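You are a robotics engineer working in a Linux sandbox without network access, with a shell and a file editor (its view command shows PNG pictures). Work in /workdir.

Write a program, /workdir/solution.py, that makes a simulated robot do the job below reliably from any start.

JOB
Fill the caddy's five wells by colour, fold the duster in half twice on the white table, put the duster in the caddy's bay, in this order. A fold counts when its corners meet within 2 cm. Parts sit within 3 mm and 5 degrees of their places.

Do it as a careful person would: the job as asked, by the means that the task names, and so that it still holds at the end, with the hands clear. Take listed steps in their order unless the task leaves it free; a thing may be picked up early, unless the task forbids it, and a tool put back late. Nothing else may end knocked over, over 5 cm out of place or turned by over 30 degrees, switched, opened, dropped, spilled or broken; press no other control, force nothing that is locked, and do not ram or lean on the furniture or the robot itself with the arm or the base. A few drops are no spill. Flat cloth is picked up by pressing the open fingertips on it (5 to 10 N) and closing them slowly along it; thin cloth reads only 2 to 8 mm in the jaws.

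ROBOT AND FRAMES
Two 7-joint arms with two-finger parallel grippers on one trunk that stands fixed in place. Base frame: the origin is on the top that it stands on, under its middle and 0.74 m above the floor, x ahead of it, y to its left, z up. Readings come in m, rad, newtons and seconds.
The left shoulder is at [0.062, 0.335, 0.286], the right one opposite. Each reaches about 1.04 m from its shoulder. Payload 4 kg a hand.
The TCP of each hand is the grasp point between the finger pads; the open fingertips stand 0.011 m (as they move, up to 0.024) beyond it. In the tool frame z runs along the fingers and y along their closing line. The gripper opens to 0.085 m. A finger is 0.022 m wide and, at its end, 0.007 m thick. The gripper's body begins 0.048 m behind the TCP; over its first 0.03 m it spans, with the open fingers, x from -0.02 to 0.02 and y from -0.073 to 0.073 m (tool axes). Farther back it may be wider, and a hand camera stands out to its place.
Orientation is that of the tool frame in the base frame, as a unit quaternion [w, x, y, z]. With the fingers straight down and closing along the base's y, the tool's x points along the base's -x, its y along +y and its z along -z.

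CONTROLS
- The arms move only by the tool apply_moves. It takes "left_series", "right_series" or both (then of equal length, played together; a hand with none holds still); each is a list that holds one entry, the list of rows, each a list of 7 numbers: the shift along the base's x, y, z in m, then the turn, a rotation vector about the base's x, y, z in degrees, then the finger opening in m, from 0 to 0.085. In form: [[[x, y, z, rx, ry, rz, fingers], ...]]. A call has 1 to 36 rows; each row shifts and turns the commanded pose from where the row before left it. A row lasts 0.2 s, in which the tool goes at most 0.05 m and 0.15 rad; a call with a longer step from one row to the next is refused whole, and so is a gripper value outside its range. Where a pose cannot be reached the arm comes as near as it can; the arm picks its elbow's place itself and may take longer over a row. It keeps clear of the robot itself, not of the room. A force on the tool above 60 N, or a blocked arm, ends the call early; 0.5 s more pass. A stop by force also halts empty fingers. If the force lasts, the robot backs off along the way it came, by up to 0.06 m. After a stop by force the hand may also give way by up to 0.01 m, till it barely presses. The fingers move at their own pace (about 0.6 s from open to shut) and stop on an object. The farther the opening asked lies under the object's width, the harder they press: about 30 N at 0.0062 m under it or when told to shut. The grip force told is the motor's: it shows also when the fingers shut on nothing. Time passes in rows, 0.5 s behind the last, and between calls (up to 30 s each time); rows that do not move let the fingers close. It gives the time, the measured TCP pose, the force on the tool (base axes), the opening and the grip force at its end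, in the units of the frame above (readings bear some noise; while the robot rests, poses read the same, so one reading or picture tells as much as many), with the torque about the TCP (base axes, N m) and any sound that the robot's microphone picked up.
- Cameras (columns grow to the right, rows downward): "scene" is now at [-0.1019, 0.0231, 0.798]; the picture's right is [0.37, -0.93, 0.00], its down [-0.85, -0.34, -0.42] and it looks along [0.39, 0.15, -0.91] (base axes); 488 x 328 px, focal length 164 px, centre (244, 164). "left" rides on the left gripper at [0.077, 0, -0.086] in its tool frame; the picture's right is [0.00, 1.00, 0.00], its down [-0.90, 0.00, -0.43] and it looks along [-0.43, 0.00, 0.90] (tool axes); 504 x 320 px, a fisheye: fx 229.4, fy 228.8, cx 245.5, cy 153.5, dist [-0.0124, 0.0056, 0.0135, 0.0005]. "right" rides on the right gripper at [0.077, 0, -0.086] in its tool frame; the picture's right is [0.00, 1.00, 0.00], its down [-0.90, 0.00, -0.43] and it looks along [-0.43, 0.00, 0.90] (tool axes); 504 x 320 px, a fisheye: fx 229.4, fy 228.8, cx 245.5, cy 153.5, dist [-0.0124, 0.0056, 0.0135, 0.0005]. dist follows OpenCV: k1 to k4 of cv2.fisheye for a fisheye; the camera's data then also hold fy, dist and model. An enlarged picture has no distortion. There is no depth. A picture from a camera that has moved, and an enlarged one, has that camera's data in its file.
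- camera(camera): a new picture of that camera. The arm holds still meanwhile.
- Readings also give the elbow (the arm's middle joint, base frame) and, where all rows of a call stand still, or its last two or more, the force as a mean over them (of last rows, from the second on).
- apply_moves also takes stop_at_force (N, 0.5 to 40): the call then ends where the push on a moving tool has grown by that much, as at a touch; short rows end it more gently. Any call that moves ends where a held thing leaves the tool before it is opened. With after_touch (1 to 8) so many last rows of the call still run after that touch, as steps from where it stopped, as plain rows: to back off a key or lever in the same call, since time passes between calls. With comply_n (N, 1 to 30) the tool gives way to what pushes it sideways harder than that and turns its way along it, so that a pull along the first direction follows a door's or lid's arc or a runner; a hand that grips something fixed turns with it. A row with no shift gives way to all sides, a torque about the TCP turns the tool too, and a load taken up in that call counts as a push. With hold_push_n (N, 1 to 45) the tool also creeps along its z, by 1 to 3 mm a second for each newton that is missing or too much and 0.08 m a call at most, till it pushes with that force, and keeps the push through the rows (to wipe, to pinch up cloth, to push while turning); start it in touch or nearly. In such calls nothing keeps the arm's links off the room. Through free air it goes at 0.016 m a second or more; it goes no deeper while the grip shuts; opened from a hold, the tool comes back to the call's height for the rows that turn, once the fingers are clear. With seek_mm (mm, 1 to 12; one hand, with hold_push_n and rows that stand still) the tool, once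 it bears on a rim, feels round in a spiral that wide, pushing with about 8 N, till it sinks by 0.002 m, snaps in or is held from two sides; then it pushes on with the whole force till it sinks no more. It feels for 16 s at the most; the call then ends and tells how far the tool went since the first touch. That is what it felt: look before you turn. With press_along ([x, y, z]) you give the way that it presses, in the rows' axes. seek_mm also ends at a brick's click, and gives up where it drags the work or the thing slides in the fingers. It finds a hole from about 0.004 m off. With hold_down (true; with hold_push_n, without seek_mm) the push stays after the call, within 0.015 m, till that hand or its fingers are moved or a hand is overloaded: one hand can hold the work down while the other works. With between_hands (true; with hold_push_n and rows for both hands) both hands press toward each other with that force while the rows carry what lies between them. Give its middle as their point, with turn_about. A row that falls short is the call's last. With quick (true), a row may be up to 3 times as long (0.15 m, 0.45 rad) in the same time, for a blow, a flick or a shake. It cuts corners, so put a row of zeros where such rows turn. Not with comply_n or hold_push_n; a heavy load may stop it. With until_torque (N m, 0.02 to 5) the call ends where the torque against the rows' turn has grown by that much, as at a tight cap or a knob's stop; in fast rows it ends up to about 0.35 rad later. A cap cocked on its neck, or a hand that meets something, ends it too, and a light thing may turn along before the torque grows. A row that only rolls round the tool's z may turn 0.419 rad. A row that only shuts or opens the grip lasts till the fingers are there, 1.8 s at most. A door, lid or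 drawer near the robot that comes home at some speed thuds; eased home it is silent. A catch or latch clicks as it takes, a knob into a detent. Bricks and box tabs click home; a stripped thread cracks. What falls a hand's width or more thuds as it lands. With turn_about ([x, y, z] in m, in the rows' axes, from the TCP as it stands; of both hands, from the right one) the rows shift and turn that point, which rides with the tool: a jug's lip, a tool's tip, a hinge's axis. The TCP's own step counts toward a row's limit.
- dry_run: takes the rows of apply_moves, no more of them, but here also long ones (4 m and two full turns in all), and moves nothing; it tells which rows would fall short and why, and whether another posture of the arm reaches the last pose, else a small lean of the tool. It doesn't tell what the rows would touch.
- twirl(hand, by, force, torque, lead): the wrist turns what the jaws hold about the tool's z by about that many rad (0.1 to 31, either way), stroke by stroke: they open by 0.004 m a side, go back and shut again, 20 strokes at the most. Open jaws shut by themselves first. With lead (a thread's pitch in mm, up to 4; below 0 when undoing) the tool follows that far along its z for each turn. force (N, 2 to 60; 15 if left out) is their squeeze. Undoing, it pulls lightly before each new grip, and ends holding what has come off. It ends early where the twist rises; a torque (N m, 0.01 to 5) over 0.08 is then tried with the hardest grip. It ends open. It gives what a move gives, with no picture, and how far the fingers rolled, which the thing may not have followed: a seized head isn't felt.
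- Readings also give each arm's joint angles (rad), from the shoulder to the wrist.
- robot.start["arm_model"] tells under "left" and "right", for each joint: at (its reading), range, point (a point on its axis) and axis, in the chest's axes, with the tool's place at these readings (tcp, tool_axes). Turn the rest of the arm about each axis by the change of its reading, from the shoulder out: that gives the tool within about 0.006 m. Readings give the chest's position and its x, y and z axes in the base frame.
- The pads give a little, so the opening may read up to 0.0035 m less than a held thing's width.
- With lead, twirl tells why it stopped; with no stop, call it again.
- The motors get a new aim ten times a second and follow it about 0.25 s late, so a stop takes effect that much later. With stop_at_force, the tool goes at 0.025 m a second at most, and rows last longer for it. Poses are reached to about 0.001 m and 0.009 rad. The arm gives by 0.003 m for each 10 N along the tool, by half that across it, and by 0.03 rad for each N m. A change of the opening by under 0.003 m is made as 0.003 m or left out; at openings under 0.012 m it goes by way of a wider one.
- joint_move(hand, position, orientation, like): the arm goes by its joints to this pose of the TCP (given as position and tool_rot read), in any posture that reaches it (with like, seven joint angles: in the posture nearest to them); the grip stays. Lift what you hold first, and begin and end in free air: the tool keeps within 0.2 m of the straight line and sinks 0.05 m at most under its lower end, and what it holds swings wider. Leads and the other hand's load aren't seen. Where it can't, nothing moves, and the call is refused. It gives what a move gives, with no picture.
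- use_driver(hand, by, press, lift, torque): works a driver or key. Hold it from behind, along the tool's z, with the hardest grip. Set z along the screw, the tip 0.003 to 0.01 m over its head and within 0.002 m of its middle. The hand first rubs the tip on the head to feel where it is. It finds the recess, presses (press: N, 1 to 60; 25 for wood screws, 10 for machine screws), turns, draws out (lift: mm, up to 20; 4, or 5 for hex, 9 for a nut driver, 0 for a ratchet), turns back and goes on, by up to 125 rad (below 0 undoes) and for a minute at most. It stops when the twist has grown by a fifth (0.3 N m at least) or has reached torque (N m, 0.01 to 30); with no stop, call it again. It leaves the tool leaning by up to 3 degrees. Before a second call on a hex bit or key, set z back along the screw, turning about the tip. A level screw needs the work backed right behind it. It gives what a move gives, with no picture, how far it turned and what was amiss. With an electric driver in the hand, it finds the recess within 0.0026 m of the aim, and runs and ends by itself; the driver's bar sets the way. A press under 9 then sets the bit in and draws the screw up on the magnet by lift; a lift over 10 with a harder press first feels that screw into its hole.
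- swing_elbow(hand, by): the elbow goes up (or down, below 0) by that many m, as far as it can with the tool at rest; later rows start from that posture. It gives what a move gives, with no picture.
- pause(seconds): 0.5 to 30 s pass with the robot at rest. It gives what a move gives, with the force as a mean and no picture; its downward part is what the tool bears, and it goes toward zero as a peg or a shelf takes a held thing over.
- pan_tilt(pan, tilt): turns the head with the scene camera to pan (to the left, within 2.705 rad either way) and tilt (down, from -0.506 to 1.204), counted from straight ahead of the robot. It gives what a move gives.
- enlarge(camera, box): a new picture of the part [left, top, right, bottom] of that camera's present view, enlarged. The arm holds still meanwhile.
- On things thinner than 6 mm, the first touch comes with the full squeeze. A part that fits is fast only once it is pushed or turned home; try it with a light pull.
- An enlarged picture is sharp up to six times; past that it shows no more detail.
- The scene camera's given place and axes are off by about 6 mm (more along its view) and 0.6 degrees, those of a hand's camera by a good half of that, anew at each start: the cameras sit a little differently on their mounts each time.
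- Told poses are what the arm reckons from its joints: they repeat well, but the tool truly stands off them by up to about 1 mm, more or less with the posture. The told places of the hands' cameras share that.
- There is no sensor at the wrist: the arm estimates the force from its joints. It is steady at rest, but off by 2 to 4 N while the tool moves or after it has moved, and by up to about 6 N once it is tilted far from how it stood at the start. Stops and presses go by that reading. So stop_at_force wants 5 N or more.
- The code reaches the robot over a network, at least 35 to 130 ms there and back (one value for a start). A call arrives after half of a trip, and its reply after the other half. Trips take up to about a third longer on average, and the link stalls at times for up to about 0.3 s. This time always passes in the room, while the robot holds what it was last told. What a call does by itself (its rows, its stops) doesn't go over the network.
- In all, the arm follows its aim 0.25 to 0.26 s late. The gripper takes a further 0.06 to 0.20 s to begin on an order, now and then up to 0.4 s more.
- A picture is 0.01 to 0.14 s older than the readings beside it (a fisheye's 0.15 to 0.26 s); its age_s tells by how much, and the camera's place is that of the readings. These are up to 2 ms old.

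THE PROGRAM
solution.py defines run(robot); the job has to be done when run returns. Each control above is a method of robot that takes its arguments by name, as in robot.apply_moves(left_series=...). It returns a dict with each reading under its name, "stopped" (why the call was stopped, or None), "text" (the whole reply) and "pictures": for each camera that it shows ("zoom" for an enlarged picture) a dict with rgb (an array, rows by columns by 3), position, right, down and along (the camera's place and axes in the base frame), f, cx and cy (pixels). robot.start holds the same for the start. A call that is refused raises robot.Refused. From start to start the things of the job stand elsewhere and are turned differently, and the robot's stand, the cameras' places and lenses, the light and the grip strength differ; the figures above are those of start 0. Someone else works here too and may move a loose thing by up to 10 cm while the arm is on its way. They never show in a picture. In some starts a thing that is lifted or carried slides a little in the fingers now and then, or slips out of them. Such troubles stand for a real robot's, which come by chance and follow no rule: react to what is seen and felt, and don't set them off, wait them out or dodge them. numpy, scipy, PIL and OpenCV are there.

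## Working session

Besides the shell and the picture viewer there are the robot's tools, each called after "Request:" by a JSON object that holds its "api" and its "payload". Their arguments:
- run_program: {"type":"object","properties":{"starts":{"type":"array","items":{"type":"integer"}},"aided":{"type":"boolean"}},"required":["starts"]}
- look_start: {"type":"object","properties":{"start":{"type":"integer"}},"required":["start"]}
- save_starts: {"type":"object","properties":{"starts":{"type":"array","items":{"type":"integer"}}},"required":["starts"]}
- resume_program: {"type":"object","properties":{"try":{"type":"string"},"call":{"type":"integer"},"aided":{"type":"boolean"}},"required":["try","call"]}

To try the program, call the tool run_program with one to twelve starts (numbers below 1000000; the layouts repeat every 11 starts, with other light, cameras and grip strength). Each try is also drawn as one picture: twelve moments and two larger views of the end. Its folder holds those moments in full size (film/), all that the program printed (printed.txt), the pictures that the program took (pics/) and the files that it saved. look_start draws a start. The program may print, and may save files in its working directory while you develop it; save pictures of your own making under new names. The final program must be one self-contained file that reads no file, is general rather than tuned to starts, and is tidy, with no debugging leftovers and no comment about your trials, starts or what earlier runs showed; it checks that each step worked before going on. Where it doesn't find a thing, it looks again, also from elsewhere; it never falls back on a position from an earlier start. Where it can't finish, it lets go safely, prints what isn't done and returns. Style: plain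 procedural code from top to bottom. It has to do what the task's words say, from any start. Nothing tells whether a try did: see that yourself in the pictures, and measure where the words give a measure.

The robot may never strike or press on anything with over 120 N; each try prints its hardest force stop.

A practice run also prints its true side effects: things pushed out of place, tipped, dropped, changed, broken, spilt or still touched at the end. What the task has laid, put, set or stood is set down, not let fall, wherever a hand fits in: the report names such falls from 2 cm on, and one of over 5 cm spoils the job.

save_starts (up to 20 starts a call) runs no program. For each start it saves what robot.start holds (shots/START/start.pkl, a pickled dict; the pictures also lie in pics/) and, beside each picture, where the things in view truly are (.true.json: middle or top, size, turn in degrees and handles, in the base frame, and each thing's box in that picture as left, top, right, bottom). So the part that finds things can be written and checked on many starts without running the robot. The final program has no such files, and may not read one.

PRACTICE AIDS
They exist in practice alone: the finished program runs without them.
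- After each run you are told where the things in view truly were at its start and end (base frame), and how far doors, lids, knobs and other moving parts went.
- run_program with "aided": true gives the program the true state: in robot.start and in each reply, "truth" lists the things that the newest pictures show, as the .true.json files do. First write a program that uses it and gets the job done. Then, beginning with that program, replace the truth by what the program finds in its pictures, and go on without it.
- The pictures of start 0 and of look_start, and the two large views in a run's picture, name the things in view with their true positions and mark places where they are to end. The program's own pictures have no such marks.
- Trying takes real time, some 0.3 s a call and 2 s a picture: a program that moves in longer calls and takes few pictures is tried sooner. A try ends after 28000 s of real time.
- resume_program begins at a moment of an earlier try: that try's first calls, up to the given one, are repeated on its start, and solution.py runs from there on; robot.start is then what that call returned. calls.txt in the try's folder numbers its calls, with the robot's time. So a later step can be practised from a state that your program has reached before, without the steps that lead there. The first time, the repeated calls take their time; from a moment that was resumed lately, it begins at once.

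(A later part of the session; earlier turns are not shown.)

```bash
cd /workdir && cat src/h_cloth.py
```

```text
# ---------------------------------------------------------------- pinching and laying cloth

# Ways of laying hanging cloth. stops: how far before their end the hands pass, and how high. The cloth
# ends from behind to ahead of the hands and half to either side. With inland, it first hangs over the
# table's edge and the hands end that far from it. With swing, it is then drawn round by that angle.
KITE = dict(stops=((-0.37, 0.44), (-0.35, 0.4), (0, 0.05)), behind=0.38, ahead=0.03, half=0.07, overhang=-0.06, ease=45)
SHEET = dict(stops=((-0.317, 0.337), (-0.312, 0.307), (-0.265, 0.27), (-0.16, 0.165), (-0.06, 0.072), (0, 0.046)),
             behind=0.272, ahead=0.038, half=0.155, overhang=0.1, ease=30)
FLAPPING = dict(SHEET, stops=((-0.325, 0.385), (-0.322, 0.335), (-0.26, 0.28)) + SHEET["stops"][3:], behind=0.294, ahead=0.04, ease=40)
OVER_EDGE = dict(SHEET, stops=((-0.355, 0.36), (-0.355, 0.19), (-0.275, 0.17), (-0.17, 0.1), (-0.09, 0.065), (0, 0.046)),
                 ease=50, inland=0.297)
STRIP = dict(stops=((-0.2, 0.2), (-0.19, 0.175), (-0.13, 0.145), (-0.07, 0.1), (-0.03, 0.05), (0, 0.032)),
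             behind=0.15, ahead=0.01, half=0.155, overhang=0.05, ease=15)
STRIP_OVER_EDGE = dict(STRIP, stops=((-0.22, 0.2), (-0.22, 0.1), (-0.16, 0.075), (-0.08, 0.05), (0, 0.032)), inland=0.185, ease=50)
STRIP_SWUNG = dict(STRIP_OVER_EDGE, swing=90)
EASINGS = np.array(sorted(itertools.product(range(-50, 51, 10), repeat=2), key=lambda tilt: np.hypot(*tilt)))
RIDGE = 0.0016  # the least that the jaws read on a ridge of cloth
PINCH = 0.042  # the opening from which one layer is pinched
INSET = 0.012  # how far inside a corner's tip the outer finger is set
TIPS = 0.0225  # how far the half-shut fingertips stand beyond the TCP


def fingertips(pose):
    return pose[..., :2] + TIPS * axes_of(pose)[..., :2, 2]


def eased(hand, pose, most, count):
    """So many of the poses that the arm can take by tilting about the fingertips, the least tilted first.

    On the table the jaws stay level.
    """
    tilts = EASINGS[(np.hypot(*EASINGS.T) <= most) & ((EASINGS[:, 1] == 0) | (pose[2] > 0.045))]
    poses = np.tile(pose, (len(tilts), 1))
    poses[:, 4:6] += tilts
    poses[:, :2] += fingertips(pose) - fingertips(poses)
    poses = poses[posture(hand, poses)[2] > 0.04][:count]
    return poses[(gap_to_robot(hand, poses) > 0.012) & (gap_to_table(poses) > 0.01)] if len(poses) else poses


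def passable(paths, things):
    """Whether the hands can follow the paths, clear of things and of each other."""
    return (all(fits(hand, poses, things, 0.0, 0.005) for hand, poses in paths.items())
            and (len(paths) < 2 or gap_between(paths).min() > 0.005))


def pinch_poses(hand, spot, closing, opening, slack=0, leans=(0,)):
    """The poses in which the hand can pinch at spot, closing along that heading or slack beside it."""
    poses, things = [], obstacles(duster=False)
    for turn, off, lean in itertools.product((90, -90), sorted({-slack, 0, slack}), leans):
        pose = make_pose(spot, 0.025, closing + turn + off, lean, opening=opening)
        for pose in eased(hand, wound(hand, changed(pose, spot - fingertips(pose))), 0 if lean else 20, 5)[:1]:
            if fits(hand, np.array([pose, changed(pose, z=0.1)]), things, 0.0):
                poses.append(pose)
    return poses


def pinch_choices(*pinches, slack=0, leans=(0,)):
    """All ways in which the hands can make the pinches (spot, closing, opening), one each."""
    choices = []
    for hands in itertools.permutations(HANDS, len(pinches)):
        poses = [pinch_poses(hand, *pinch, slack, leans) for hand, pinch in zip(hands, pinches)]
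        choices += [dict(zip(hands, choice)) for choice in itertools.product(*poses)]
    return [grips for grips in choices
            if len(grips) < 2 or min(gap_between(grips).min(), gap_to_crossing(grips["left"][:3], grips["right"][:3])) > 0.015]


def jaw_line(pose, closing):
    """The way along which the jaws close, taken in the sense of the heading closing."""
    way = toward(pose[3] + 90)
    return way * np.sign(way @ toward(closing))


def carried(grips, place, turn, ease):
    """The grips moved as one, their middle to place, and turned; None if they can't get there.

    The hands tilt by up to ease where they need that to reach or to keep clear of each other.
    """
    middle = np.mean([pose[:3] for pose in grips.values()], axis=0)
    poses, strain = {}, {}
    for hand, pose in grips.items():
        new = changed(pose, (0, 0, 0, turn), opening=0.0)
        new[:3] = place + at(turned((pose[:3] - middle)[:2], turn), pose[2] - middle[2])
        poses[hand] = eased(hand, new, ease, 12 * len(grips))
        strain[hand] = np.sum((poses[hand] - new)[:, 4:6] ** 2, axis=1)
        if not len(poses[hand]):
            return None
    least = {hand: poses[hand][0] for hand in grips}
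    if len(grips) < 2 or gap_between(least).min() > 0.012:
        return least
    cost = np.where(gaps_crosswise(poses) > 0.012, strain["left"][:, None] + strain["right"], np.inf)
    best = np.unravel_index(np.argmin(cost), cost.shape)
    return {hand: poses[hand][best[HANDS.index(hand)]] for hand in grips} if np.isfinite(cost[best]) else None


def spanned(grips, span):
    """The grips of both hands, moved apart until their fingertips are span from each other."""
    apart = fingertips(grips["left"]) - fingertips(grips["right"])
    shift = (unit(apart) * span - apart) / 2
    return {"left": changed(grips["left"], shift), "right": changed(grips["right"], -shift)}


def in_cloths_way():
    """What the cloth has to keep clear of on the table, as rows (x, y, radius)."""
    things = obstacles(duster=False)
    return np.vstack([robot_feet(), things[:, :3] + np.outer(things[:, 3] > 0.1, [0, 0, 0.03])])


def places_to_lay(lay, way):
    """Where the hands may end so that the cloth lies on the open table, and what each place costs."""
    things = in_cloths_way()[:, None]
    middles = np.array(list(itertools.product(np.arange(0.15, 0.5, 0.012), np.arange(-0.24, 0.25, 0.03))))
    ends = middles + way * (lay["behind"] - lay["ahead"]) / 2
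    if "inland" in lay:
        brink, inland = S["edges"][0]
        ends = brink + lay["inland"] * way + np.outer(np.arange(-0.12, 0.121, 0.015), left_of(way))
        middles = ends - way * (lay["behind"] - lay["ahead"]) / 2
    along, across = (things[..., :2] - ends) @ way, np.abs((things[..., :2] - ends) @ left_of(way))
    good = np.full(len(ends), "inland" not in lay or way @ toward(inland) > 0.99)
    for behind, gap, overhang in ((lay["behind"], 0.02, -0.016), (-lay["stops"][0][0], 0.0, lay["overhang"])):
        beyond = np.maximum(np.maximum(-behind - along, along - lay["ahead"]), 0)
        good &= (np.hypot(beyond, np.maximum(across - lay["half"], 0)) - things[..., 2]).min(0) > gap
        good &= ends[:, 0] + max(way[0] * lay["ahead"], -way[0] * behind) + lay["half"] * abs(way[1]) < S["edge"] + overhang
    return ends[good], np.linalg.norm(middles[good] - [min(S["edge"] - 0.175, 0.4), 0], axis=1)


def course_of(lay, end, way):
    """The places by which the hands' middle passes, each with how far the cloth is swung about the hand farthest ahead."""
    side = np.sign(left_of(way)[0])
    pivot = end + 0.14 * side * left_of(way)
    return ([(at(end + back * way, z), 0) for back, z in lay["stops"]]
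            + [(at(pivot + turned(end - pivot, swing), lay["stops"][-1][1]), swing) for swing in side * np.arange(15, lay.get("swing", 0) + 1, 15)])


def plan_lay(choices, leads, lay, liked):
    """Picks grips among the choices and the stops by which they lay the cloth on the table, or None.

    leads are the headings, as the cloth is held now, that may go first; liked(grips) are the best to lay along.
    """
    options = []
    for direction in range(-180, 180, 15):
        ends, costs = places_to_lay(lay, toward(direction))
        for grips, lead in itertools.product(choices, leads):
            turn = wrap(direction - lead)
            winding = max(abs(pose[3] - bearing(hand, pose)) + 2 * abs(pose[4]) for hand, pose in grips.items())
            cost = 0.0004 * abs(turn) + 0.0002 * winding + 0.002 * np.abs(wrap(direction - np.array(liked(grips)))).min()
            options += [(cost + extra, grips, turn, toward(direction), end) for end, extra in zip(ends, costs)]
    things, top, failures = obstacles(duster=False), lay["stops"][0][1], collections.Counter()
    for cost, grips, turn, way, end in sorted(options, key=lambda option: option[0]):
        if failures[id(grips), turn] > 15 or sum(failures.values()) > 1200:
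            continue
        stops, course = [], course_of(lay, end, way)
        for place, swing in course[::-1]:
            stops.insert(0, carried(grips, place, turn + swing, lay["ease"]))
            if stops[0] is None:
                break
        else:
            middle = np.mean([pose[:3] for pose in grips.values()], axis=0)
            heights = [top] if np.linalg.norm(middle[:2] - bay_frame()[0]) < 0.15 else [min(top, 0.3), top / 2]
            lifts = (carried(grips, at(middle, max(middle[2], z)), 0, lay["ease"]) for z in heights)
            stops.insert(0, next((lift for lift in lifts if lift), None))
            if stops[0] is not None and passable(together(grips, stops, 0.05), things):
                trace("plan", cost, turn, way.round(2), end, {hand: pose[3:6] for hand, pose in grips.items()})
                return {"grips": grips, "stops": stops, "way": turned(way, course[-1][1]), "turn": turn + course[-1][1], "cost": cost}
        failures[id(grips), turn] += 1
    trace("no plan", len(choices), len(options))
    return None


def holding(*hands):
    return all(S["aim"][hand][6] == 0 and width(hand) > 0.0006 for hand in hands)


def hover(grips):
    """Brings the hands over the poses; tells whether they got there."""
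    goals = {hand: changed(pose, z=0.085) for hand, pose in grips.items()}
    return travel_together({hand: goal for hand, goal in goals.items() if np.abs(goal - S["aim"][hand]).max() > 0.001}, 0.1, obstacles(duster=False))


def touch(grips, seen, sweeps=None):
    """Sets the fingertips on the cloth in the poses, if it still lies as seen; tells whether they stand there.

    With sweeps, the hands come down aslant, from that far before their places.
    """
    park(*(hand for hand in HANDS if hand not in grips))
    before = {hand: changed(pose, -sweeps[hand]) for hand, pose in grips.items()} if sweeps else grips
    if not hover(before) or seen and not unmoved(seen):
        return False
    if sweeps:
        move_together({hand: changed(pose, z=0.05) for hand, pose in before.items()},
                      {hand: changed(pose, 0.2 * sweeps[hand], z=0.033) for hand, pose in before.items()},
                      {hand: changed(pose, z=0.029) for hand, pose in grips.items()}, step=0.008)
    come_down(grips)
    return True


def come_down(grips):
    move_together({hand: changed(pose, z=min(0.045, S["aim"][hand][2])) for hand, pose in grips.items()})
    for hand in grips:
        move(hand, changed(S["aim"][hand], z=0.005), step=0.004, stop_at_force=5)


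def shut_on_cloth(grips, push, drifts=None):
    """Shuts the pressed fingers slowly along the cloth while the hands drift."""
    starts, opening = dict(S["aim"]), max(pose[6] for pose in grips.values())
    shares = [1, *np.arange(opening, 0.009, -0.0063) / opening, 0]
    for _ in range(2):
        play({hand: np.array([changed(starts[hand], drifts[hand] * (1 - share) if drifts else (), S["aim"][hand][2], pose[6] * share)
                              for share in shares]) for hand, pose in grips.items()}, hold_push_n=push, press_along=[0, 0, -1])
        if not S["now"]["stopped"]:
            break
        shares = np.linspace(min(1, max(width(hand) for hand in grips) / opening), 0, 4)
    rest()
    trace("pinched", [(hand, round(float(measured(hand)[2]), 4), width(hand)) for hand in grips], push)


def pinch(grips, seen, push, drifts=None, sweeps=None):
    """Pinches the cloth in the poses, if it still lies as seen; tells whether the jaws hold it. Empty jaws try harder."""
    if not touch(grips, seen, sweeps):
        return False
    empty = grips
    for tries in range(3):
        if tries:
            move_together({hand: changed(S["aim"][hand], z=0.036, opening=0.012) for hand in empty},
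                          {hand: changed(pose, z=0.05) for hand, pose in empty.items()})
            come_down(empty)
        shut_on_cloth(empty, push + 4 * tries, drifts)
        empty = {hand: pose for hand, pose in grips.items() if width(hand) < RIDGE}
        if not empty:
            break
    return holding(*grips)


def spread_fingers(shifts, opening, push):
    """Opens the pressed fingers on the cloth while the hands shift, and lifts them off."""
    starts, shares = dict(S["aim"]), np.append([0] * 5, np.linspace(0, 1, 17))
    for _ in range(3):
        play({hand: np.array([changed(starts[hand], share * shift, S["aim"][hand][2], max(starts[hand][6], share * opening)) for share in shares])
              for hand, shift in shifts.items()}, hold_push_n=push, press_along=[0, 0, -1])
        if not S["now"]["stopped"] or any(width(hand) > starts[hand][6] + 0.015 for hand in shifts):
            break
    move_together({hand: changed(S["aim"][hand], z=0.08) for hand in shifts})


def unpinch(outs, opening, back=0.0):
    """Sets pinches down, backing off by that much, and spreads them flat: the finger on the side of out draws away."""
    move_together({hand: changed(S["aim"][hand], -back * out, z=0.032) for hand, out in outs.items()}, step=0.005)
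    spread_fingers({hand: (opening / 2 + back) * out for hand, out in outs.items()}, opening, 9)


def effort(grips):
    return sum(np.abs(pose - S["aim"][hand])[:6] @ [300, 300, 0, 1, 3, 3] for hand, pose in grips.items())


def stroke(seen, corners, inset, turn, shift):
    """Opens pressed fingers at corners, turned off their diagonals, while the hands go outward by shift to inset from the tips.

    Tells whether the hands could get at the corners.
    """
    spots = [(corner["tip"] + inset * corner["inward"], heading(corner["inward"]) + turn, 0.08) for corner in corners]
    choices = pinch_choices(*spots, slack=20) or pinch_choices(*spots, slack=20, leans=(-20, 20))
    if not choices:
        return False
    ends = min(choices, key=effort)
    shifts = {hand: -shift * corner["inward"] for hand, corner in zip(ends, corners)}
    trace("iron", [corner["tip"] for corner in corners], inset)
    if not touch({hand: changed(pose, -shifts[hand], opening=0.004) for hand, pose in ends.items()}, seen):
        return False
    spread_fingers(shifts, 0.08, 10)
    return True


def iron(seen, corners):
    """Smooths out what pinches have left in corners, along each diagonal and then across it; tells whether the hands could get at them."""
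    along = stroke(seen, corners, 0.03, 0, 0.036)
    if along:
        stroke(None, corners, 0.036, 90, 0.0)
    return along


def uncurl(seen, corners, opening=0.032):
    """Takes the curl out of corners: each is pinched along its diagonal and spread flat again.

    Tells whether the hands could get at the corners.
    """
    inset = 0.27 * opening
    spots = [(corner["tip"] + (inset + opening / 2) * corner["inward"], heading(corner["inward"]), opening) for corner in corners]
    choices = pinch_choices(*spots) or pinch_choices(*spots, slack=20)
    if not choices:
        return False
    grips = min(choices, key=effort)
    inward = {hand: jaw_line(pose, spot[1]) for (hand, pose), spot in zip(grips.items(), spots)}
    trace("uncurl", inset, [corner["tip"] for corner in corners])
    if not touch(grips, seen, {hand: -0.025 * way for hand, way in inward.items()}):
        return False
    shut_on_cloth(grips, 7, {hand: opening / 2 * way for hand, way in inward.items()})
    spread_fingers({hand: -(opening / 2 + 0.0065) * way for hand, way in inward.items()}, opening + 0.013, 7)
    return True


def stretch(seen, corners, by):
    """Draws the cloth between two corners taut: the hands press on them and move apart. Tells whether they could get at them."""
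    spots = [(corner["tip"] + 0.035 * corner["inward"], heading(corner["inward"]) + 90, 0.02) for corner in corners]
    choices = pinch_choices(*spots, slack=20) or pinch_choices(*spots, slack=60)
    if not choices:
        return False
    grips, way = min(choices, key=effort), unit(corners[0]["tip"] - corners[1]["tip"])
    trace("stretch", by, [corner["tip"] for corner in corners])
    if touch(grips, seen):
        spread_fingers({hand: sign * by / 2 * way for hand, sign in zip(grips, (1, -1))}, 0.02, 6)
    return True


def treat(seen, corners, treatment, *how):
    """Treats two of the corners at once, or else one; tells whether the hands could get at any."""
    return any(treatment(seen, list(some), *how) for count in (2, 1) for some in itertools.combinations(corners, count))


def slide(seen, corners, goals, suits):
    """Slides the folded duster under pressed fingers to the nearest of the goals (place, turn, extra cost) at which its corners suit.

    Gives where its corners then ought to be, or None if there is no way.
    """
    middle, things = corners.mean(0), in_cloths_way()

    def clear(tips):
        return all((to_segment(things[:, :2], a, b) - things[:, 2]).min() > 0 for a, b in zip(tips, np.roll(tips, 1, axis=0)))

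    for place, turn, _ in sorted(goals, key=lambda goal: np.linalg.norm(goal[0] - middle) + 0.001 * abs(goal[1]) + goal[2]):
        if not (all(clear(moved(corners, place, turn, share)) for share in (1, 0.8, 0.6)) and suits(moved(corners, place, turn))):
            continue
        for hand in sorted(HANDS, key=lambda hand: abs(np.linalg.norm(S["shoulder"][hand][:2] - (place + middle) / 2) - 0.42)):
            yaw = heading((place + middle) / 2 - S["shoulder"][hand][:2])
            start, end = make_pose(middle, 0.02, yaw - turn / 2, opening=0.07), make_pose(place, 0.02, yaw + turn / 2, opening=0.07)
            if passable({hand: line(start, end)}, obstacles(duster=False)):
                trace("slide", hand, middle, place, turn)
                if not touch({hand: start}, seen):
                    return corners
                start = S["aim"][hand]
                play({hand: np.vstack([start, line(start, changed(end, z=start[2]), 0.012, 5.5)])}, hold_push_n=5, press_along=[0, 0, -1])
                move(hand, changed(S["aim"][hand], z=0.09))
                return moved(corners, place, S["aim"][hand][3] - start[3])
    return None


def follow(plan):
    """Lifts the cloth and lays it by the plan; tells whether it is still held at the end."""
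    for stops, step in ((plan["stops"][:2], 0.025), (plan["stops"][2:], 0.018)):
        for _ in range(2):
            arrived = move_together(*stops, step=step)
            hindered = S["now"]["stopped"] and "left the tool" not in S["now"]["stopped"]
            rest()
            trace("laid", arrived, [width(hand) for hand in plan["grips"]], [(S["aim"][hand] - stops[-1][hand]).round(3) for hand in plan["grips"]] if not arrived else "")
            glance("laid")
            if hindered or not holding(*plan["grips"]):
                return False
            if arrived:
                break
            stops = stops[-1:]
    S["laid by"] = [pose[:2] for pose in plan["stops"][-1].values()]
    return all(np.abs(S["aim"][hand] - pose)[:3].max() < 0.03 for hand, pose in plan["stops"][-1].items())


def let_go(*hands, opening=0.022):
    """Opens the jaws, draws the fingers off the cloth and lifts the hands."""
    play({hand: np.array([changed(S["aim"][hand], opening=max(opening, S["aim"][hand][6]))] * 3) for hand in hands})
    off = {hand: changed(S["aim"][hand], -0.045 * axes_of(S["aim"][hand])[:, 2]) for hand in hands}
    move_together(off, {hand: changed(pose, (0, 0, 0.03)) for hand, pose in off.items()})


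def kite_headings(grips):
    return [90 if "left" in grips else -90]


def put_down():
    """Gets the duster out of the hands, laid on the table, and the arms out of the way."""
    busy = [hand for hand in HANDS if S["aim"][hand][6] == 0 or S["aim"][hand][2] < 0.07]
    if busy:
        rest()
    held = sorted((hand for hand in busy if holding(hand)), key=lambda hand: S["aim"][hand][0])
    for hand in busy:
        if hand not in held[:1] and S["aim"][hand][2] < 0.35:
            let_go(hand)
        elif hand not in held[:1]:
            grip(hand, 0.03)
    if held:
        hand = held[0]
        if S["aim"][hand][2] > 0.07:
            park(other(hand))
            plan = plan_lay([{hand: S["aim"][hand]}], range(0, 360, 45), KITE, kite_headings)
            if plan is None or not follow(plan):
                move(hand, changed(S["aim"][hand], z=0.06), stop_at_force=10)
        let_go(hand)
    park(*HANDS)
```

```bash
cd /workdir && cat src/d_table.py && cat dev/hook.py && head -c 1500 runs/085_start74/truth.jsonl
```

```text
# ---------------------------------------------------------------- the table and what stands on it

LEAFLET = (0.42, 0.134, 0.265)  # the length of its sloping face, how far back the top edge is, and how high


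def obstacles(but=None, duster=True):
    """What the tools have to keep clear of, as rows (x, y, radius, height)."""
    rows = [S["tall"], S["heap"]] if duster else [S["tall"]]
    if S["wells"]:
        rows.append(bay_walls())
    for part in PARTS:
        colour = part["colour"]
        if colour in S["wells"]:
            top = WELL_FLOOR + part["height"] if colour in S["filled"] else WELL_TOP
            rows.append([[*S["wells"][colour], part["radius"] + 0.005, top]])
        if colour in S["loose"] and colour != but:
            foot, axis = S["loose"][colour]
            top = part["height"] if axis[2] > 0.7 else 2 * part["radius"]
            rows.append([[*(foot + axis * part["height"] * t)[:2], part["radius"], top] for t in (0, 0.5, 1)])
    return np.vstack(rows)


def robot_feet():
    """Where the post and the arms stand on the table, as rows (x, y, radius)."""
    return np.array([[0.01, 0, 0.055]] + [[*shoulder[:2], 0.07] for shoulder in S["shoulder"].values()])


def note_heap(pic):
    """Notes where the duster lies, as a thing to keep clear of."""
    cells = MAP[::2, ::2]
    seen = from_above(pic, colour_map(pic, "orange"), cells, 0.025) > 0.5
    places = cells[seen & (cells[..., 0] > -0.1) & (cells[..., 0] < 0.55) & (np.abs(cells[..., 1]) < 0.45)]
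    S["heap"] = np.column_stack([places, np.full(len(places), 0.012), np.full(len(places), 0.075)])


def on_leaflet(stands, spots):
    """Points of the leaflet's face for its stands (x, y, heading); spots are (across, up), 0 to 1 on the face."""
    stands = np.atleast_2d(stands)
    front = toward(stands[:, 2]).T[:, None]
    across, up = spots[:, :1] - 0.5, spots[:, 1:]
    flat = stands[:, None, :2] + front * LEAFLET[1] * (0.5 - up) + front[..., ::-1] * [-1, 1] * LEAFLET[0] * across
    return np.concatenate([flat, np.broadcast_to(LEAFLET[2] * up, flat.shape[:2] + (1,))], axis=2)


def find_leaflet(pic, value):
    """Where the leaflet stands (x, y, the heading of its face), by its print and then by its outline."""
    paper = ndimage.grey_closing(value, 9)
    plain = ndimage.minimum_filter(pic["hsv"][..., 1], 9) < 0.13
    printed = (paper - value > 0.1 * paper) & (paper > 0.78) & plain & (ndimage.maximum_filter(colour_map(pic, "orange"), 7) < 0.3)
    dense = np.clip(ndimage.uniform_filter(printed.astype(float), 11) / 0.15, 0, 1)
    inside = np.array(list(itertools.product(np.linspace(0.06, 0.94, 7), np.linspace(0.1, 0.9, 4))))
    rim = np.array([spot for t in np.linspace(0.04, 0.96, 16) for spot in ((t, 0), (t, 1), (0, t), (1, t))])
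    outward = ((rim == 1) * 1.0 - (rim == 0)) / [LEAFLET[0], LEAFLET[2]]

    def shown(image, stands, spots):
        return sample(image, project(pic, on_leaflet(stands, spots)))

    def edges(stand):
        steps = [shown(value, stand, rim + outward * d) for d in (-0.004, 0.004)]
        return np.sqrt(np.minimum(np.abs(steps[0] - steps[1]), 0.25)).mean()

    stands = np.array([(x, y, turn + 180 * (x > 0.2)) for x in np.arange(-0.25, 0.56, 0.02)
                       for y in np.arange(-0.7, 0.71, 0.03) for turn in range(-56, 57, 8)])
    scores = shown(dense, stands, inside).mean(1) - shown(dense, stands, (rim + 0.04 * outward)[::5]).mean(1)
    rough = stands[np.argmax(scores)]
    near = rough + list(itertools.product(np.arange(-0.03, 0.031, 0.006), np.arange(-0.04, 0.041, 0.008), range(-8, 9, 2)))
    stand, clear = climb(edges, max(near, key=edges), [0.003, 0.004, 1])
    trace("leaflet", rough, scores.max(), stand, clear)
    return stand if scores.max() > 0.35 else None


def open_edge(pic, inland, nearest, farthest, band):
    """Where, in the middle of the band, the table ends when coming from the heading inland, between those distances."""
    steps, way = np.arange(nearest, farthest, 0.001), toward(inland)
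    places = -steps[:, None, None] * way + np.linspace(*band, 25)[:, None] * np.abs(left_of(way))
    value = np.log(from_above(pic, pic["hsv"][..., 2] * (1 - pic["hsv"][..., 1]), places, outside=np.nan) + 0.05)
    fall = np.clip(np.nan_to_num(value[:-12] - value[12:]), -0.5, 0.5).mean(1)
    return places[np.argmax(ndimage.gaussian_filter1d(fall, 3)) + 6].mean(0)


def survey_table(pic):
    """Finds the table's far edge, a wall behind it if there is one, and the standing leaflet."""
    pic["pose"] = camera_pose(pic)
    note_heap(pic)
    places = np.dstack(np.meshgrid(np.arange(0.1, 0.85, 0.0025), np.arange(-0.25, 0.25, 0.0025), indexing="ij"))
    x = places[..., 0]
    saturation, value = (from_above(pic, pic["hsv"][..., k], places) for k in (1, 2))
    white = np.median(value[(x < 0.35) & (saturation < 0.15)])
    duster = (from_above(pic, colour_map(pic, "orange"), places) > 0.3) & (x < 0.4)
    top = ((saturation < 0.15) & (value > 0.7 * white) | duster).mean(1)
    S["edge"] = x[np.argmax((top < 0.4) & (x[:, 0] > 0.3)), 0] - 0.005

    board = ndimage.grey_closing(value, 9)
    wall = (board - value > 0.13 * board)[(x > S["edge"] + 0.1) & (value > 0)].mean() > 0.03
    rows = [[S["edge"] + 0.015, y, 0.015, 1.0] for y in np.arange(-0.9, 0.9, 0.02)] if wall else []
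    S["wall"], S["leaflet"] = wall, find_leaflet(pic, pic["hsv"][..., 2] / white)
    if S["leaflet"] is not None:
        spots = np.array(list(itertools.product(np.linspace(0, 1, 22), np.linspace(-0.04, 1, 14))))
        spots = np.vstack([spots, [(t, up) for t in np.linspace(0, 1, 22) for up in (1.2, 1.4)]])
        rows += [[x, y, 0.006, min(z + 0.02, 0.275)] for x, y, z in on_leaflet(S["leaflet"], spots)[0]]
    S["tall"] = np.reshape(rows, (-1, 4))
    trace("table", S["edge"], wall)


def find_open_edges(pic, sightings):
    """Notes the table's open edges, as a place and the heading inland: the far one, if no wall stands there, and the far hand's.

    That hand's camera measures its edge too, which adds to the sightings by which the head's camera is corrected.
    """
    hand, inland, band = other(S["near"]), 90 if S["near"] == "left" else -90, (0.27, S["edge"] - 0.02)
    pic["pose"] = camera_pose(pic)
    side = open_edge(pic, inland, 0.36, 0.6, band)
    if view(hand, at(side + 0.02 * toward(inland), 0), 0.38, 10, (0, 30, -30, 60, -60)):
        exact = open_edge(look(hand), inland, abs(side[1]) - 0.03, abs(side[1]) + 0.03, band)
        trace("side", side, exact)
        calibrate("scene", sightings + [(pic, project(pic, at(side, 0)), "edge", 0.0, exact)] * 4)
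        side = exact
        trace("mount", S["mount"]["scene"], open_edge(pic, inland, 0.36, 0.6, band))
    park(hand)
    survey_table(pic)
    S["edges"] = [(np.array([S["edge"] - 0.22, side[1]]), inland)]
    if not S["wall"]:
        S["edges"].insert(0, (open_edge(pic, 180, S["edge"] - 0.04, S["edge"] + 0.04, (-0.3, 0.3)), 180))
    trace("edges", S["edges"])


def beyond_edges(points):
    return np.max([(spot - points[..., :2]) @ toward(inland) for spot, inland in S["edges"]], axis=0)


def drop_risk(poses, load):
    """What a slip on this way would cost: falls from high up, near an edge or onto other things."""
    xy = poses[:, :2]
    things = obstacles()
    things = np.vstack([things[things[:, 3] < 0.5, :3], robot_feet() + [0, 0, 0.06]])
    beside = (np.linalg.norm(xy[:, None] - things[:, :2], axis=2) - things[:, 2]).min(1)
    brink = 0 if S["wall"] else np.clip((xy[:, 0] - S["edge"] + 0.14) / 0.1, 0, 2) ** 2
    fall = poses[:, 2] - load
    return np.sum(fall * 25 + np.clip(1 - beside / 0.06, 0, 1) * 3 + brink * (2 + fall * 60))




# ---- practice only
import time as _time
_LOG = open("log.txt", "w")
_T = {"t": 0, "n": 0, "truth": {}, "t0": _time.time()}
np.set_printoptions(precision=4, suppress=True, linewidth=200)
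def trace(*a):
    print("[%d %.0fs]" % (_T["n"], _T["t"]), *[round(float(x), 4) if isinstance(x, (float, np.floating)) else x for x in a], file=_LOG, flush=True)
class _Robot:
    def __init__(self, robot):
        self._r = robot; self.start = robot.start; self.Refused = robot.Refused
        self._see(robot.start)
    def _see(self, r):
        _T["t"] = r.get("time_s", _T["t"])
        for t in r.get("truth", []) or []:
            old = _T["truth"].get(t["name"])
            _T["truth"][t["name"]] = t
    def __getattr__(self, name):
        def call(**kw):
            try:
                r = getattr(self._r, name)(**kw)
            except self._r.Refused as e:
                trace("REFUSED", name, str(e)[:300]); raise
            _T["n"] += 1
            self._see(r)
            if name == "dry_run":
                if "fall short" in r["text"]: trace("DRY", r["text"][:200])
            elif r.get("stopped") and "stop_at_force" not in kw: trace("STOP", name, r["stopped"][:150])
            elif name == "apply_moves":
                extra = [l for l in r["text"].split("\n") if "short" in l or "sound" in l or "heard" in l]
                if extra: trace("NOTE", extra)
            if name in ("camera", "enlarge") and "truth" in r:
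                import json
                with open("truth.jsonl", "a") as f: f.write(json.dumps({"n": _T["n"], "t": _T["t"], "pos": [float(x) for x in list(r["pictures"].values())[0]["position"]], "truth": r["truth"]}) + "\n")
            return r
        return call
def dump(name):
    import pickle
    def slim(p): return {k: v for k, v in p.items() if k not in ("hsv", "balanced") and k not in HUES}
    d = {k: v for k, v in S.items() if k not in ("robot", "landmarks", "head saw")}
    d["lens"] = {k: slim(v) for k, v in S["lens"].items()}
    d["calls"] = _T["n"]
    pickle.dump(d, open(name + ".pkl", "wb"))
def _note(tag, pic):
    import pickle
    _T["k"] = _T.get("k", 0) + 1
    cv2.imwrite("s%02d_%s.png" % (_T["k"], tag), pic["rgb"][:, :, ::-1])
    t = _T["truth"].get("duster", {})
    c = np.array(t.get("own_corners", np.zeros((4, 3)))); d = np.linalg.norm(c[:, None] - c, axis=2)
    trace("TRUE", _T["k"], tag, (c * 1000).round().astype(int).tolist(), t.get("lies_open"), "dist", np.sort(d[np.triu_indices(4, 1)] * 1000).round().astype(int).tolist())
    pickle.dump((tag, {k: v for k, v in pic.items() if k not in ("hsv", "balanced") and k not in HUES}, t, S["white"].get(pic["camera"])), open("s%02d.pk" % _T["k"], "wb"))
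_map_duster = map_duster
def map_duster(pic, spots, z):
    _note("seen" if pic["camera"] == "scene" or z > 0.01 else "side", pic); dump("at%d" % _T["n"]); return _map_duster(pic, spots, z)
_run = run
def run(robot):
    try:
        _run(_Robot(robot))
    finally:
        dump("end")
        trace("END wall", _time.time() - _T["t0"], "cpu", _time.process_time())
_fold_duster, _see_duster = fold_duster, see_duster
_CAP = 1700
def _start():
    import os, re
    m = re.search(r"start(\d+)", os.getcwd())
    return int(m[1]) if m else int(abs(S["shoulder"]["left"][2] + S["edge"] + S["wells"]["red"][0]) * 1e6)
def fold_duster():
    n = _start(); _T["cloth"] = _T["t"]
    S["variant"], S["variant2"] = (n % 2), (n // 2) % 2
    trace("variants", __import__("os").getcwd(), n, S["variant"], S["variant2"])
    _fold_duster()
def see_duster(z=0.002):
    seen = _see_duster(z)
    if _T["t"] - _T.get("cloth", _T["t"]) > _CAP: raise Stuck("practice time is up")
    return seen
def peek(tag, *hands):
    for hand in hands: _note(tag, look(hand))
def true_heights(tips):
    c = np.array(_T["truth"]["duster"]["own_corners"])
    return [c[np.argmin(np.linalg.norm(c[:, :2] - tip, axis=1)), 2] for tip in tips]
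def glance(tag):
    if not _T.get("glances"): return
    look("scene")
    trace("GL", tag, (np.array(_T["truth"]["duster"]["own_corners"]) * 1000).round().astype(int).tolist())
def side_peek():
    if _T.get("glances"): _note("mid", look("scene", [[x, y, z] for x in (0.1, 0.55) for y in (-0.3, 0.3) for z in (0, 0.1)]))

_corner_gap = corner_gap
def corner_gap(seen, corner):
    gap = _corner_gap(seen, corner)
    if _EXTRA:
        for turn in (-50, 50):
            tip, z = corner["tip"], seen["level"]; middle = tip + 0.025 * corner["inward"]
            hand = min(HANDS, key=lambda hand: np.linalg.norm(S["aim"][hand][:2] - tip))
            if view(hand, at(tip, z), 0.22, 30, [heading(corner["inward"]) + 180 + turn - heading(tip - S["shoulder"][hand][:2])]):
                trace("extra", turn, layer_gap(map_duster(look(hand, around(middle, 0.075, z, z)), around(middle, 0.02)[:, :2], z), corner))
    return gap
_EXTRA = False
{"n": 9, "t": 21.8, "pos": [-0.102, -0.0001, 0.7945], "truth": [{"name": "glue stick", "centre": [0.052, 0.071, 0.046], "size": [0.025, 0.025, 0.092], "yaw": -71.0, "tilt": 0, "foot_top_z": [0.0, 0.092]}, {"name": "oil bottle", "centre": [0.038, -0.105, 0.044], "size": [0.028, 0.028, 0.088], "yaw": -138.0, "tilt": 0, "foot_top_z": [0.0, 0.088]}, {"name": "nozzle tube", "centre": [0.018, 0.173, 0.031], "size": [0.022, 0.022, 0.062], "yaw": 85.0, "tilt": 0, "foot_top_z": [0.0, 0.062]}, {"name": "paste bottle", "centre": [0.144, 0.093, 0.035], "size": [0.024, 0.024, 0.07], "yaw": 139.0, "tilt": 0, "foot_top_z": [0.0, 0.07]}, {"name": "grease pot", "centre": [0.166, 0.221, 0.025], "size": [0.037, 0.037, 0.05], "yaw": -125.0, "tilt": 0, "foot_top_z": [0.0, 0.05]}, {"name": "duster", "centre": [0.181, -0.198, 0.018], "corners": [[0.137, -0.286, 0.027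], [0.195, -0.304, 0.022], [0.256, -0.068, 0.001], [0.222, -0.055, 0.019]], "top_z": 0.052, "own_corners": [[0.146, -0.193, 0.001], [0.191, -0.289, 0.001], [0.112, -0.189, 0.016], [0.256, -0.068, 0.001]], "lies_open": 0.21}, {"name": "white table", "top": [0.26, -0.25, 0.0], "size": [1.38, 0.68], "yaw": 90.0}, {"name": "caddy's bay", "top": [0.078, -0.575, 0.004], "size": [0.206, 0.2], "yaw": 90.0}, {"name": "leaflet", "centre": [0.414, -0.446, 0.133], "size": [0.42, 0.193, 0.265], "yaw": -83.0, "tilt": 0, "foot_top_z": [0.0, 0.265]}, {"name": "care caddy", "centre": [0.11, -0.575, 0.011], "size": [0.216, 0.276, 0.022], "yaw": -90.0, "t
```

```bash
cd /workdir && cat dev/st.py dev/ed.py dev/lib.py dev/q6.py; cat build.sh; ls dev; ls runs | tail -40
```

```text
import sys,re,glob,numpy as np
from scipy.spatial.distance import cdist
for run in sys.argv[1:]:
  for d in sorted(glob.glob('runs/%s_start*'%run)):
    cur=None
    for l in open(d+'/log.txt'):
        m=re.match(r'\[(\d+) (\d+)s\] (\S+) ?(.*)',l)
        if not m: continue
        n,t,tag,rest=m.groups()
        if tag=='fold' and rest[0]=='2':
            if cur: print(cur)
            cur=d[5:]+' n%s '%n; last=None
        if cur is None: continue
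        if tag=='TRUE':
            c=np.array(eval(rest[rest.index('[['):rest.index(']]')+2]),float)
            s='%d(%d|%d)'%(cdist(c,c).max(),cdist(c[:,:2],c[:,:2]).max(),np.ptp(c[:,2])); kind=rest.split()[1]
            if cdist(c,c).max()<150 and (s!=last): cur+=' '+{'seen':'','side':''}.get(kind,kind[:4]+':')+s
            last=s
        if tag=='gap': cur+=' g%.0f'%(1000*float(rest.split()[0]))
        if tag=='iron': cur+=' STROKE'
        if tag=='fold' and rest[0]=='3': cur+=' F3'
        if tag=='bite': cur+=' b%.0f'%(1000*float(rest))
        if tag=='taken': cur+=' w%.1f'%(1000*float(rest))
        if tag=='over' : cur+=' BAY w%.1f'%(1000*float(rest.split(']')[1].split()[0]))
        if tag=='sites' or tag=='END': print(cur+(' END' if tag=='END' else '')); cur=None
def sub(path, old, new, count=1):
    path='/workdir/src/'+path if '/' not in path else path
    s=open(path).read()
    assert s.count(old)>=1, (path, old[:60])
    open(path,'w').write(s.replace(old,new,count))
def between(path, a, b, new):
    path='/workdir/src/'+path if '/' not in path else path
    s=open(path).read(); i=s.index(a); j=s.index(b,i) if b else len(s)
    open(path,'w').write(s[:i]+new+s[j:])
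B,G,H,I,F,Z='b_arm.py','g_duster.py','h_cloth.py','i_fold.py','f_wells.py','z_run.py'
import json,glob,pickle,os,sys
for f in sorted(glob.glob('/workdir/src/*.py')): exec(compile(open(f).read(),f,'exec'))
def reset():
    S['mount']={c:np.zeros(6) for c in ('left','right','scene')}; S['white']={}
reset()
def load(png,camera=None):
    j=json.load(open(png[:-4]+'.json')); j['rgb']=cv2.imread(png)[:,:,::-1].copy()
    camera=camera or ('scene' if j['position'][2]>0.75 else 'left')
    return prepare(j,camera)
def save(name,im):
    if im.dtype!=np.uint8: im=(np.clip(im,0,1)*255).astype(np.uint8)
    cv2.imwrite('/workdir/pics/'+name+'.png',im[:,:,::-1] if im.ndim==3 else im)
def grid(ims,cols):
    H=max(i.shape[0] for i in ims);W=max(i.shape[1] for i in ims)
    cols=min(cols,len(ims));rows=(len(ims)+cols-1)//cols
    m=np.zeros((rows*H,cols*W,3),np.uint8)
    for k,i in enumerate(ims):
        if i.dtype!=np.uint8: i=(np.clip(i,0,1)*255).astype(np.uint8)
        if i.ndim==2: i=np.dstack([i]*3)
        r,c=divmod(k,cols);m[r*H:r*H+i.shape[0],c*W:c*W+i.shape[1]]=i
    return m
def trace(*a): pass
def loadpk(f):
    tag,pic,t,white=pickle.load(open(f,'rb'))
    S['white'][pic['camera']]=white; pose=pic['pose']
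    p=prepare({k:v for k,v in pic.items() if k not in HUES},pic['camera']); p['pose']=pose; return p,t
exec(open('/workdir/dev/fake.py').read())
def creases_of(seen,tips):
    m=[{"spot":(a+b)/2,"inward":left_of(unit(b-a))} for a,b in zip(tips,np.roll(tips,-1,axis=0))]
    return sorted(zip(m,m[2:]),key=lambda pair: abs(pair[0]["inward"][0]))
def map_duster(*a): return {'level':0.005}
def layer_gap(*a): return 0.02
for d in sys.argv[1:]:
    state(d); print(d,S['edge'],S['wall'],bay_frame()[0])
    way=toward(S['edges'][0][1]); t0=time.time()
    sheet=rect(S['edges'][0][0]+0.335*way,way,SIDE,SIDE)
    for t in sheet:
        for h in HANDS: S['aim'][h]=parked(h)
        print(' iron',t,iron(None,[{'tip':t,'inward':unit(sheet.mean(0)-t)}]))
    for h in HANDS: S['aim'][h]=parked(h)
    plan=plan_first_fold(None,[{'tip':t} for t in sheet]); print(' fold1',plan and len(plan['stops']),round(time.time()-t0,1)); t0=time.time()
    if not plan: continue
    for s in plan['stops']: print({h[0]:np.r_[p[:3]*1000,p[3:6]].round().astype(int).tolist() for h,p in s.items()})
    pinch(plan['grips'],None,7) if 0 else None
    for h in HANDS: S['aim'][h]=changed(plan['stops'][-1][h],z=0.1)
    park(*HANDS)
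    mid=np.mean([p[:2] for p in plan['stops'][-1].values()],axis=0)
    strip=rect(mid+0.01*plan['way'],plan['way'],SIDE,SIDE/2)
    strip=slide_strip(None, strip); print(' slide',strip is not None,round(time.time()-t0,1)); t0=time.time()
    if strip is None: continue
    park(*HANDS)
    plan=plan_second_fold(strip); print(' fold2',plan['hand'],[p.round(3).tolist() for p in over_the_fold(plan,strip)[::4]],round(time.time()-t0,1)); t0=time.time()
    back,closed=(take_by_faces(None,plan) and second_fold(strip,plan)); park(*HANDS)
    pack=rect(strip.mean(0),back,SIDE/2,SIDE/2)
    print('closed',closed,pack[closed-2]); corners_meet({"level":0.005},corner_of(pack,closed+2))
    for closed in (0,1):
        for h in HANDS: S['aim'][h]=parked(h)
        tips=slide_pack(None, np.roll(pack,-closed,axis=0)); print(' slide',tips is not None,round(time.time()-t0,1)); t0=time.time()
        if tips is None: continue
        plan=plan_carry(tips); print(plan['reach'][-1],plan['lift'][-1]); park(*HANDS)
        take_by_faces(None,plan); w=carry_to_bay(tips,plan); print(w,round(time.time()-t0,1))
    if w is not None:
        mid,ax=bay_frame(); c=rect(mid+SIDE/4*ax[0],ax[0],SIDE/2,SIDE/2); corners_meet({"level":0.012},corner_of(c,np.argmax(c@w)))
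#!/bin/bash
cd /workdir; cat src/*.py $@ dev/hook.py > solution.py; python3 -m py_compile solution.py && wc -l solution.py
P.json
b1.py
base.py
bottles.pkl
c0.py
c1.py
c2.py
c3.py
c4.py
c5.py
c6.py
cu.py
cz.pk
cz.py
e1.py
e2.py
e3.py
e4.py
e_wells_old.txt
ed.py
f1.py
f2.py
f3.py
f4.py
fake.py
hook.py
kin.py
lib.py
log.sh
mont.py
moves.py
mp.py
new_runs.py
p1.py
p2.py
p3.py
p4.py
param.txt
po.py
q1.py
q2.py
q3.py
q4.py
q5.py
q6.py
q7.py
rb.sh
resume.py
sc.py
seq.py
seq2.py
src_065
src_067
src_072
src_074
src_078
src_081
src_083
src_084
src_085
src_085pre
st.py
states.txt
t1.py
t5.py
t6.py
tc.py
tm.py
tp.py
tr.py
tv.py
tw.py
v1.py
v2.py
079_start26
080_start26
081_start26
082_start26
083_start40
083_start41
083_start42
083_start43
083_start44
083_start45
083_start46
083_start47
083_start48
083_start49
083_start50
083_start52
084_start55
084_start56
084_start57
084_start58
084_start59
084_start60
084_start61
084_start62
084_start63
084_start64
084_start65
084_start68
085_start70
085_start71
085_start72
085_start73
085_start74
085_start75
085_start76
085_start77
085_start78
085_start79
085_start80
085_start85
```

```bash
cd /workdir && python3 dev/st.py 083 084 085; python3 - <<'E'
import json
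for d in ('085_start74','085_start79'):
    last=None
    for l in open(f'runs/{d}/truth.jsonl'):
        j=json.loads(l)
        for t in j['truth']:
            if t['name']=='leaflet':
                s=(t['centre'],t['yaw'],t['tilt'])
                if s!=last: print(d,j['n'],j['t'],s)
                last=s
E
```

```text
083_start40 n871  w3.2 10(8|7) 12(8|11) F3 unde:7(7|4) w7.1 take:9(7|7) b28 BAY w4.1 laid:9(7|6) 10(10|7) END
083_start44 n425  w3.3 20(16|14) 24(11|22) F3 unde:15(15|5) w5.3 take:11(11|1) b32 BAY w4.4 laid:10(10|3) 21(17|12) END
083_start45 n488  w3.0 12(12|6) 15(12|15) F3 unde:21(21|7) w6.5 take:21(19|14) b32 BAY w4.9 laid:21(19|13) 24(23|6) END
083_start47 n545  w2.9 13(7|12) 23(10|22) F3 unde:11(8|10) w4.8 take:8(7|6) b32 BAY w4.4 laid:9(8|7) 17(13|15) END
083_start48 n375  w2.5 27(27|12)
083_start49 n507  w3.1 14(12|11) 15(12|14) F3 unde:13(13|6) w4.8 take:10(8|8) b28 BAY w3.9 laid:9(8|8) 14(13|10) END
083_start50 n613  w3.6 19(14|16) END
083_start52 n544  w3.2 27(26|7) 27(27|6) 29(29|7) F3 unde:32(28|16) w4.3 take:37(23|29) b34 offe:32(30|21) pass:28(28|19) BAY w4.7 laid:27(26|9) 25(25|11) END
084_start55 n880  27(26|9) g12 31(23|29) unde:26(25|15) w6.4 take:27(25|15) F3 b28 BAY w4.8 laid:29(21|20) 26(25|16) g29 STROKE 25(25|10) g26
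084_start58 n666  26(15|24) ginf
084_start59 n434  12(7|10) g16 STROKE 11(7|9) g12 21(10|19) unde:18(10|15) w6.4 take:14(8|12) F3 b35 BAY w5.2 laid:14(10|11) 14(11|9) g16 STROKE 16(13|8) g12 END
084_start60 n662  13(9|11) g14 19(10|17) unde:11(9|9) w4.8 take:9(7|6) F3 b31 BAY w4.3 laid:10(8|6) 12(9|9) g18 STROKE 12(10|8) g15 END
084_start62 n473  11(10|7) g13 18(9|18) unde:11(8|8) w4.9 take:10(8|7) F3 b30 BAY w4.1 laid:10(6|8) 14(9|11) g15 STROKE 29(28|13) g88
084_start63 n708  14(12|8) g22 STROKE 8(5|7) g14 15(6|14) 16(6|16) unde:10(6|9) w4.9 take:7(5|6) F3 b34 offe:33(30|15) offe:34(30|15) BAY w4.2 BAY w4.2 laid:36(23|32) 31(30|11) g38
084_start64 n876  23(14|18)
085_start71 n533  23(8|23) g21 STROKE 16(7|15) g12 25(10|23) unde:19(12|15) w7.2 take:16(7|15) F3 b37 BAY w5.2 laid:18(17|7) 24(22|10) g28 STROKE
085_start71 n859  13(8|12) g14 17(8|17) unde:11(8|10) w7.2 take:9(2|9) F3 b34 BAY w4.4 laid:8(8|2) 17(14|10)
085_start72 n373  17(11|17) g21 STROKE 10(10|9) g14 18(10|18) unde:11(10|5) w7.6 take:12(10|9) F3 b28 BAY w4.3 laid:11(10|6) 20(13|15) g24 STROKE 20(12|18) g16 END
085_start74 n380  25(25|7)
085_start74 n784  12(11|11) g14 18(9|18) 19(9|19) unde:16(8|15) w4.8 take:28(11|26) F3 b17 offe:58(53|38) pass:60(60|40) BAY w3.2 laid:59(54|51) 62(62|20) g36
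085_start75 n391  13(13|5) g14 13(13|6) unde:16(12|11) w7.3 take:18(11|14) F3 b31 BAY w4.1 laid:16(13|10) 23(22|9) g31 STROKE 21(20|7) g26
085_start75 n699  14(14|8) g16 14(13|12) unde:14(13|6) w5.9 take:15(13|9) F3 b38 BAY w4.1 laid:14(13|5) 14(13|6)
085_start75 n997  27(27|14) g24 STROKE 26(26|7) ginf
085_start77 n378  28(28|12) g30 STROKE 24(20|19) ginf
085_start77 n670  31(26|19)
085_start77 n974  15(13|11) g18 STROKE 14(14|7) ginf
085_start78 n455  26(23|13) g28 STROKE 23(21|9) g23
085_start78 n629  11(11|6) g8 11(11|10) unde:12(10|8) w7.7 take:13(11|9) F3 b28 BAY w4.0 laid:12(11|6) 12(12|4) g19 STROKE 9(9|4) g13 END
085_start79 n434  15(14|9) g20 STROKE 7(5|7) ginf
085_start80 n465  13(13|9) g11 17(14|15) unde:16(12|11) w6.8 take:16(10|14) F3 b32 BAY w4.0 laid:14(11|9) 19(17|11) g24 STROKE 15(13|10) g20
085_start85 n585  8(8|5) g10 8(8|8) 12(8|12) unde:10(8|9) w5.7 take:16(10|16) F3 b18 offe:38(31|22) pass:53(40|36) BAY w4.2 laid:56(55|13) 66(65|38) ginf STROKE 55(49|25) g7 END
085_start74 9 21.8 ([0.414, -0.446, 0.133], -83.0, 0)
085_start74 414 668.9 ([0.37, -0.443, 0.133], -72.0, 0)
085_start74 518 884.1 ([0.357, -0.533, 0.133], -78.0, 0)
085_start74 556 962.5 ([0.408, -0.31, 0.133], -54.0, 0)
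085_start74 573 997.2 ([0.286, -0.417, 0.121], -65.0, 78)
085_start74 596 1052.0 ([0.287, -0.417, 0.121], -65.0, 78)
085_start74 622 1106.0 ([0.287, -0.416, 0.121], -66.0, 78)
085_start74 654 1173.0 ([0.282, -0.403, 0.081], -73.0, 97)
085_start74 870 1555.3 ([0.284, -0.403, 0.081], -74.0, 97)
085_start74 893 1604.0 ([0.291, -0.456, 0.083], -77.0, 96)
085_start79 9 20.3 ([0.429, -0.343, 0.133], -80.0, 0)
085_start79 720 1390.1 ([0.432, -0.354, 0.133], -80.0, 0)
```

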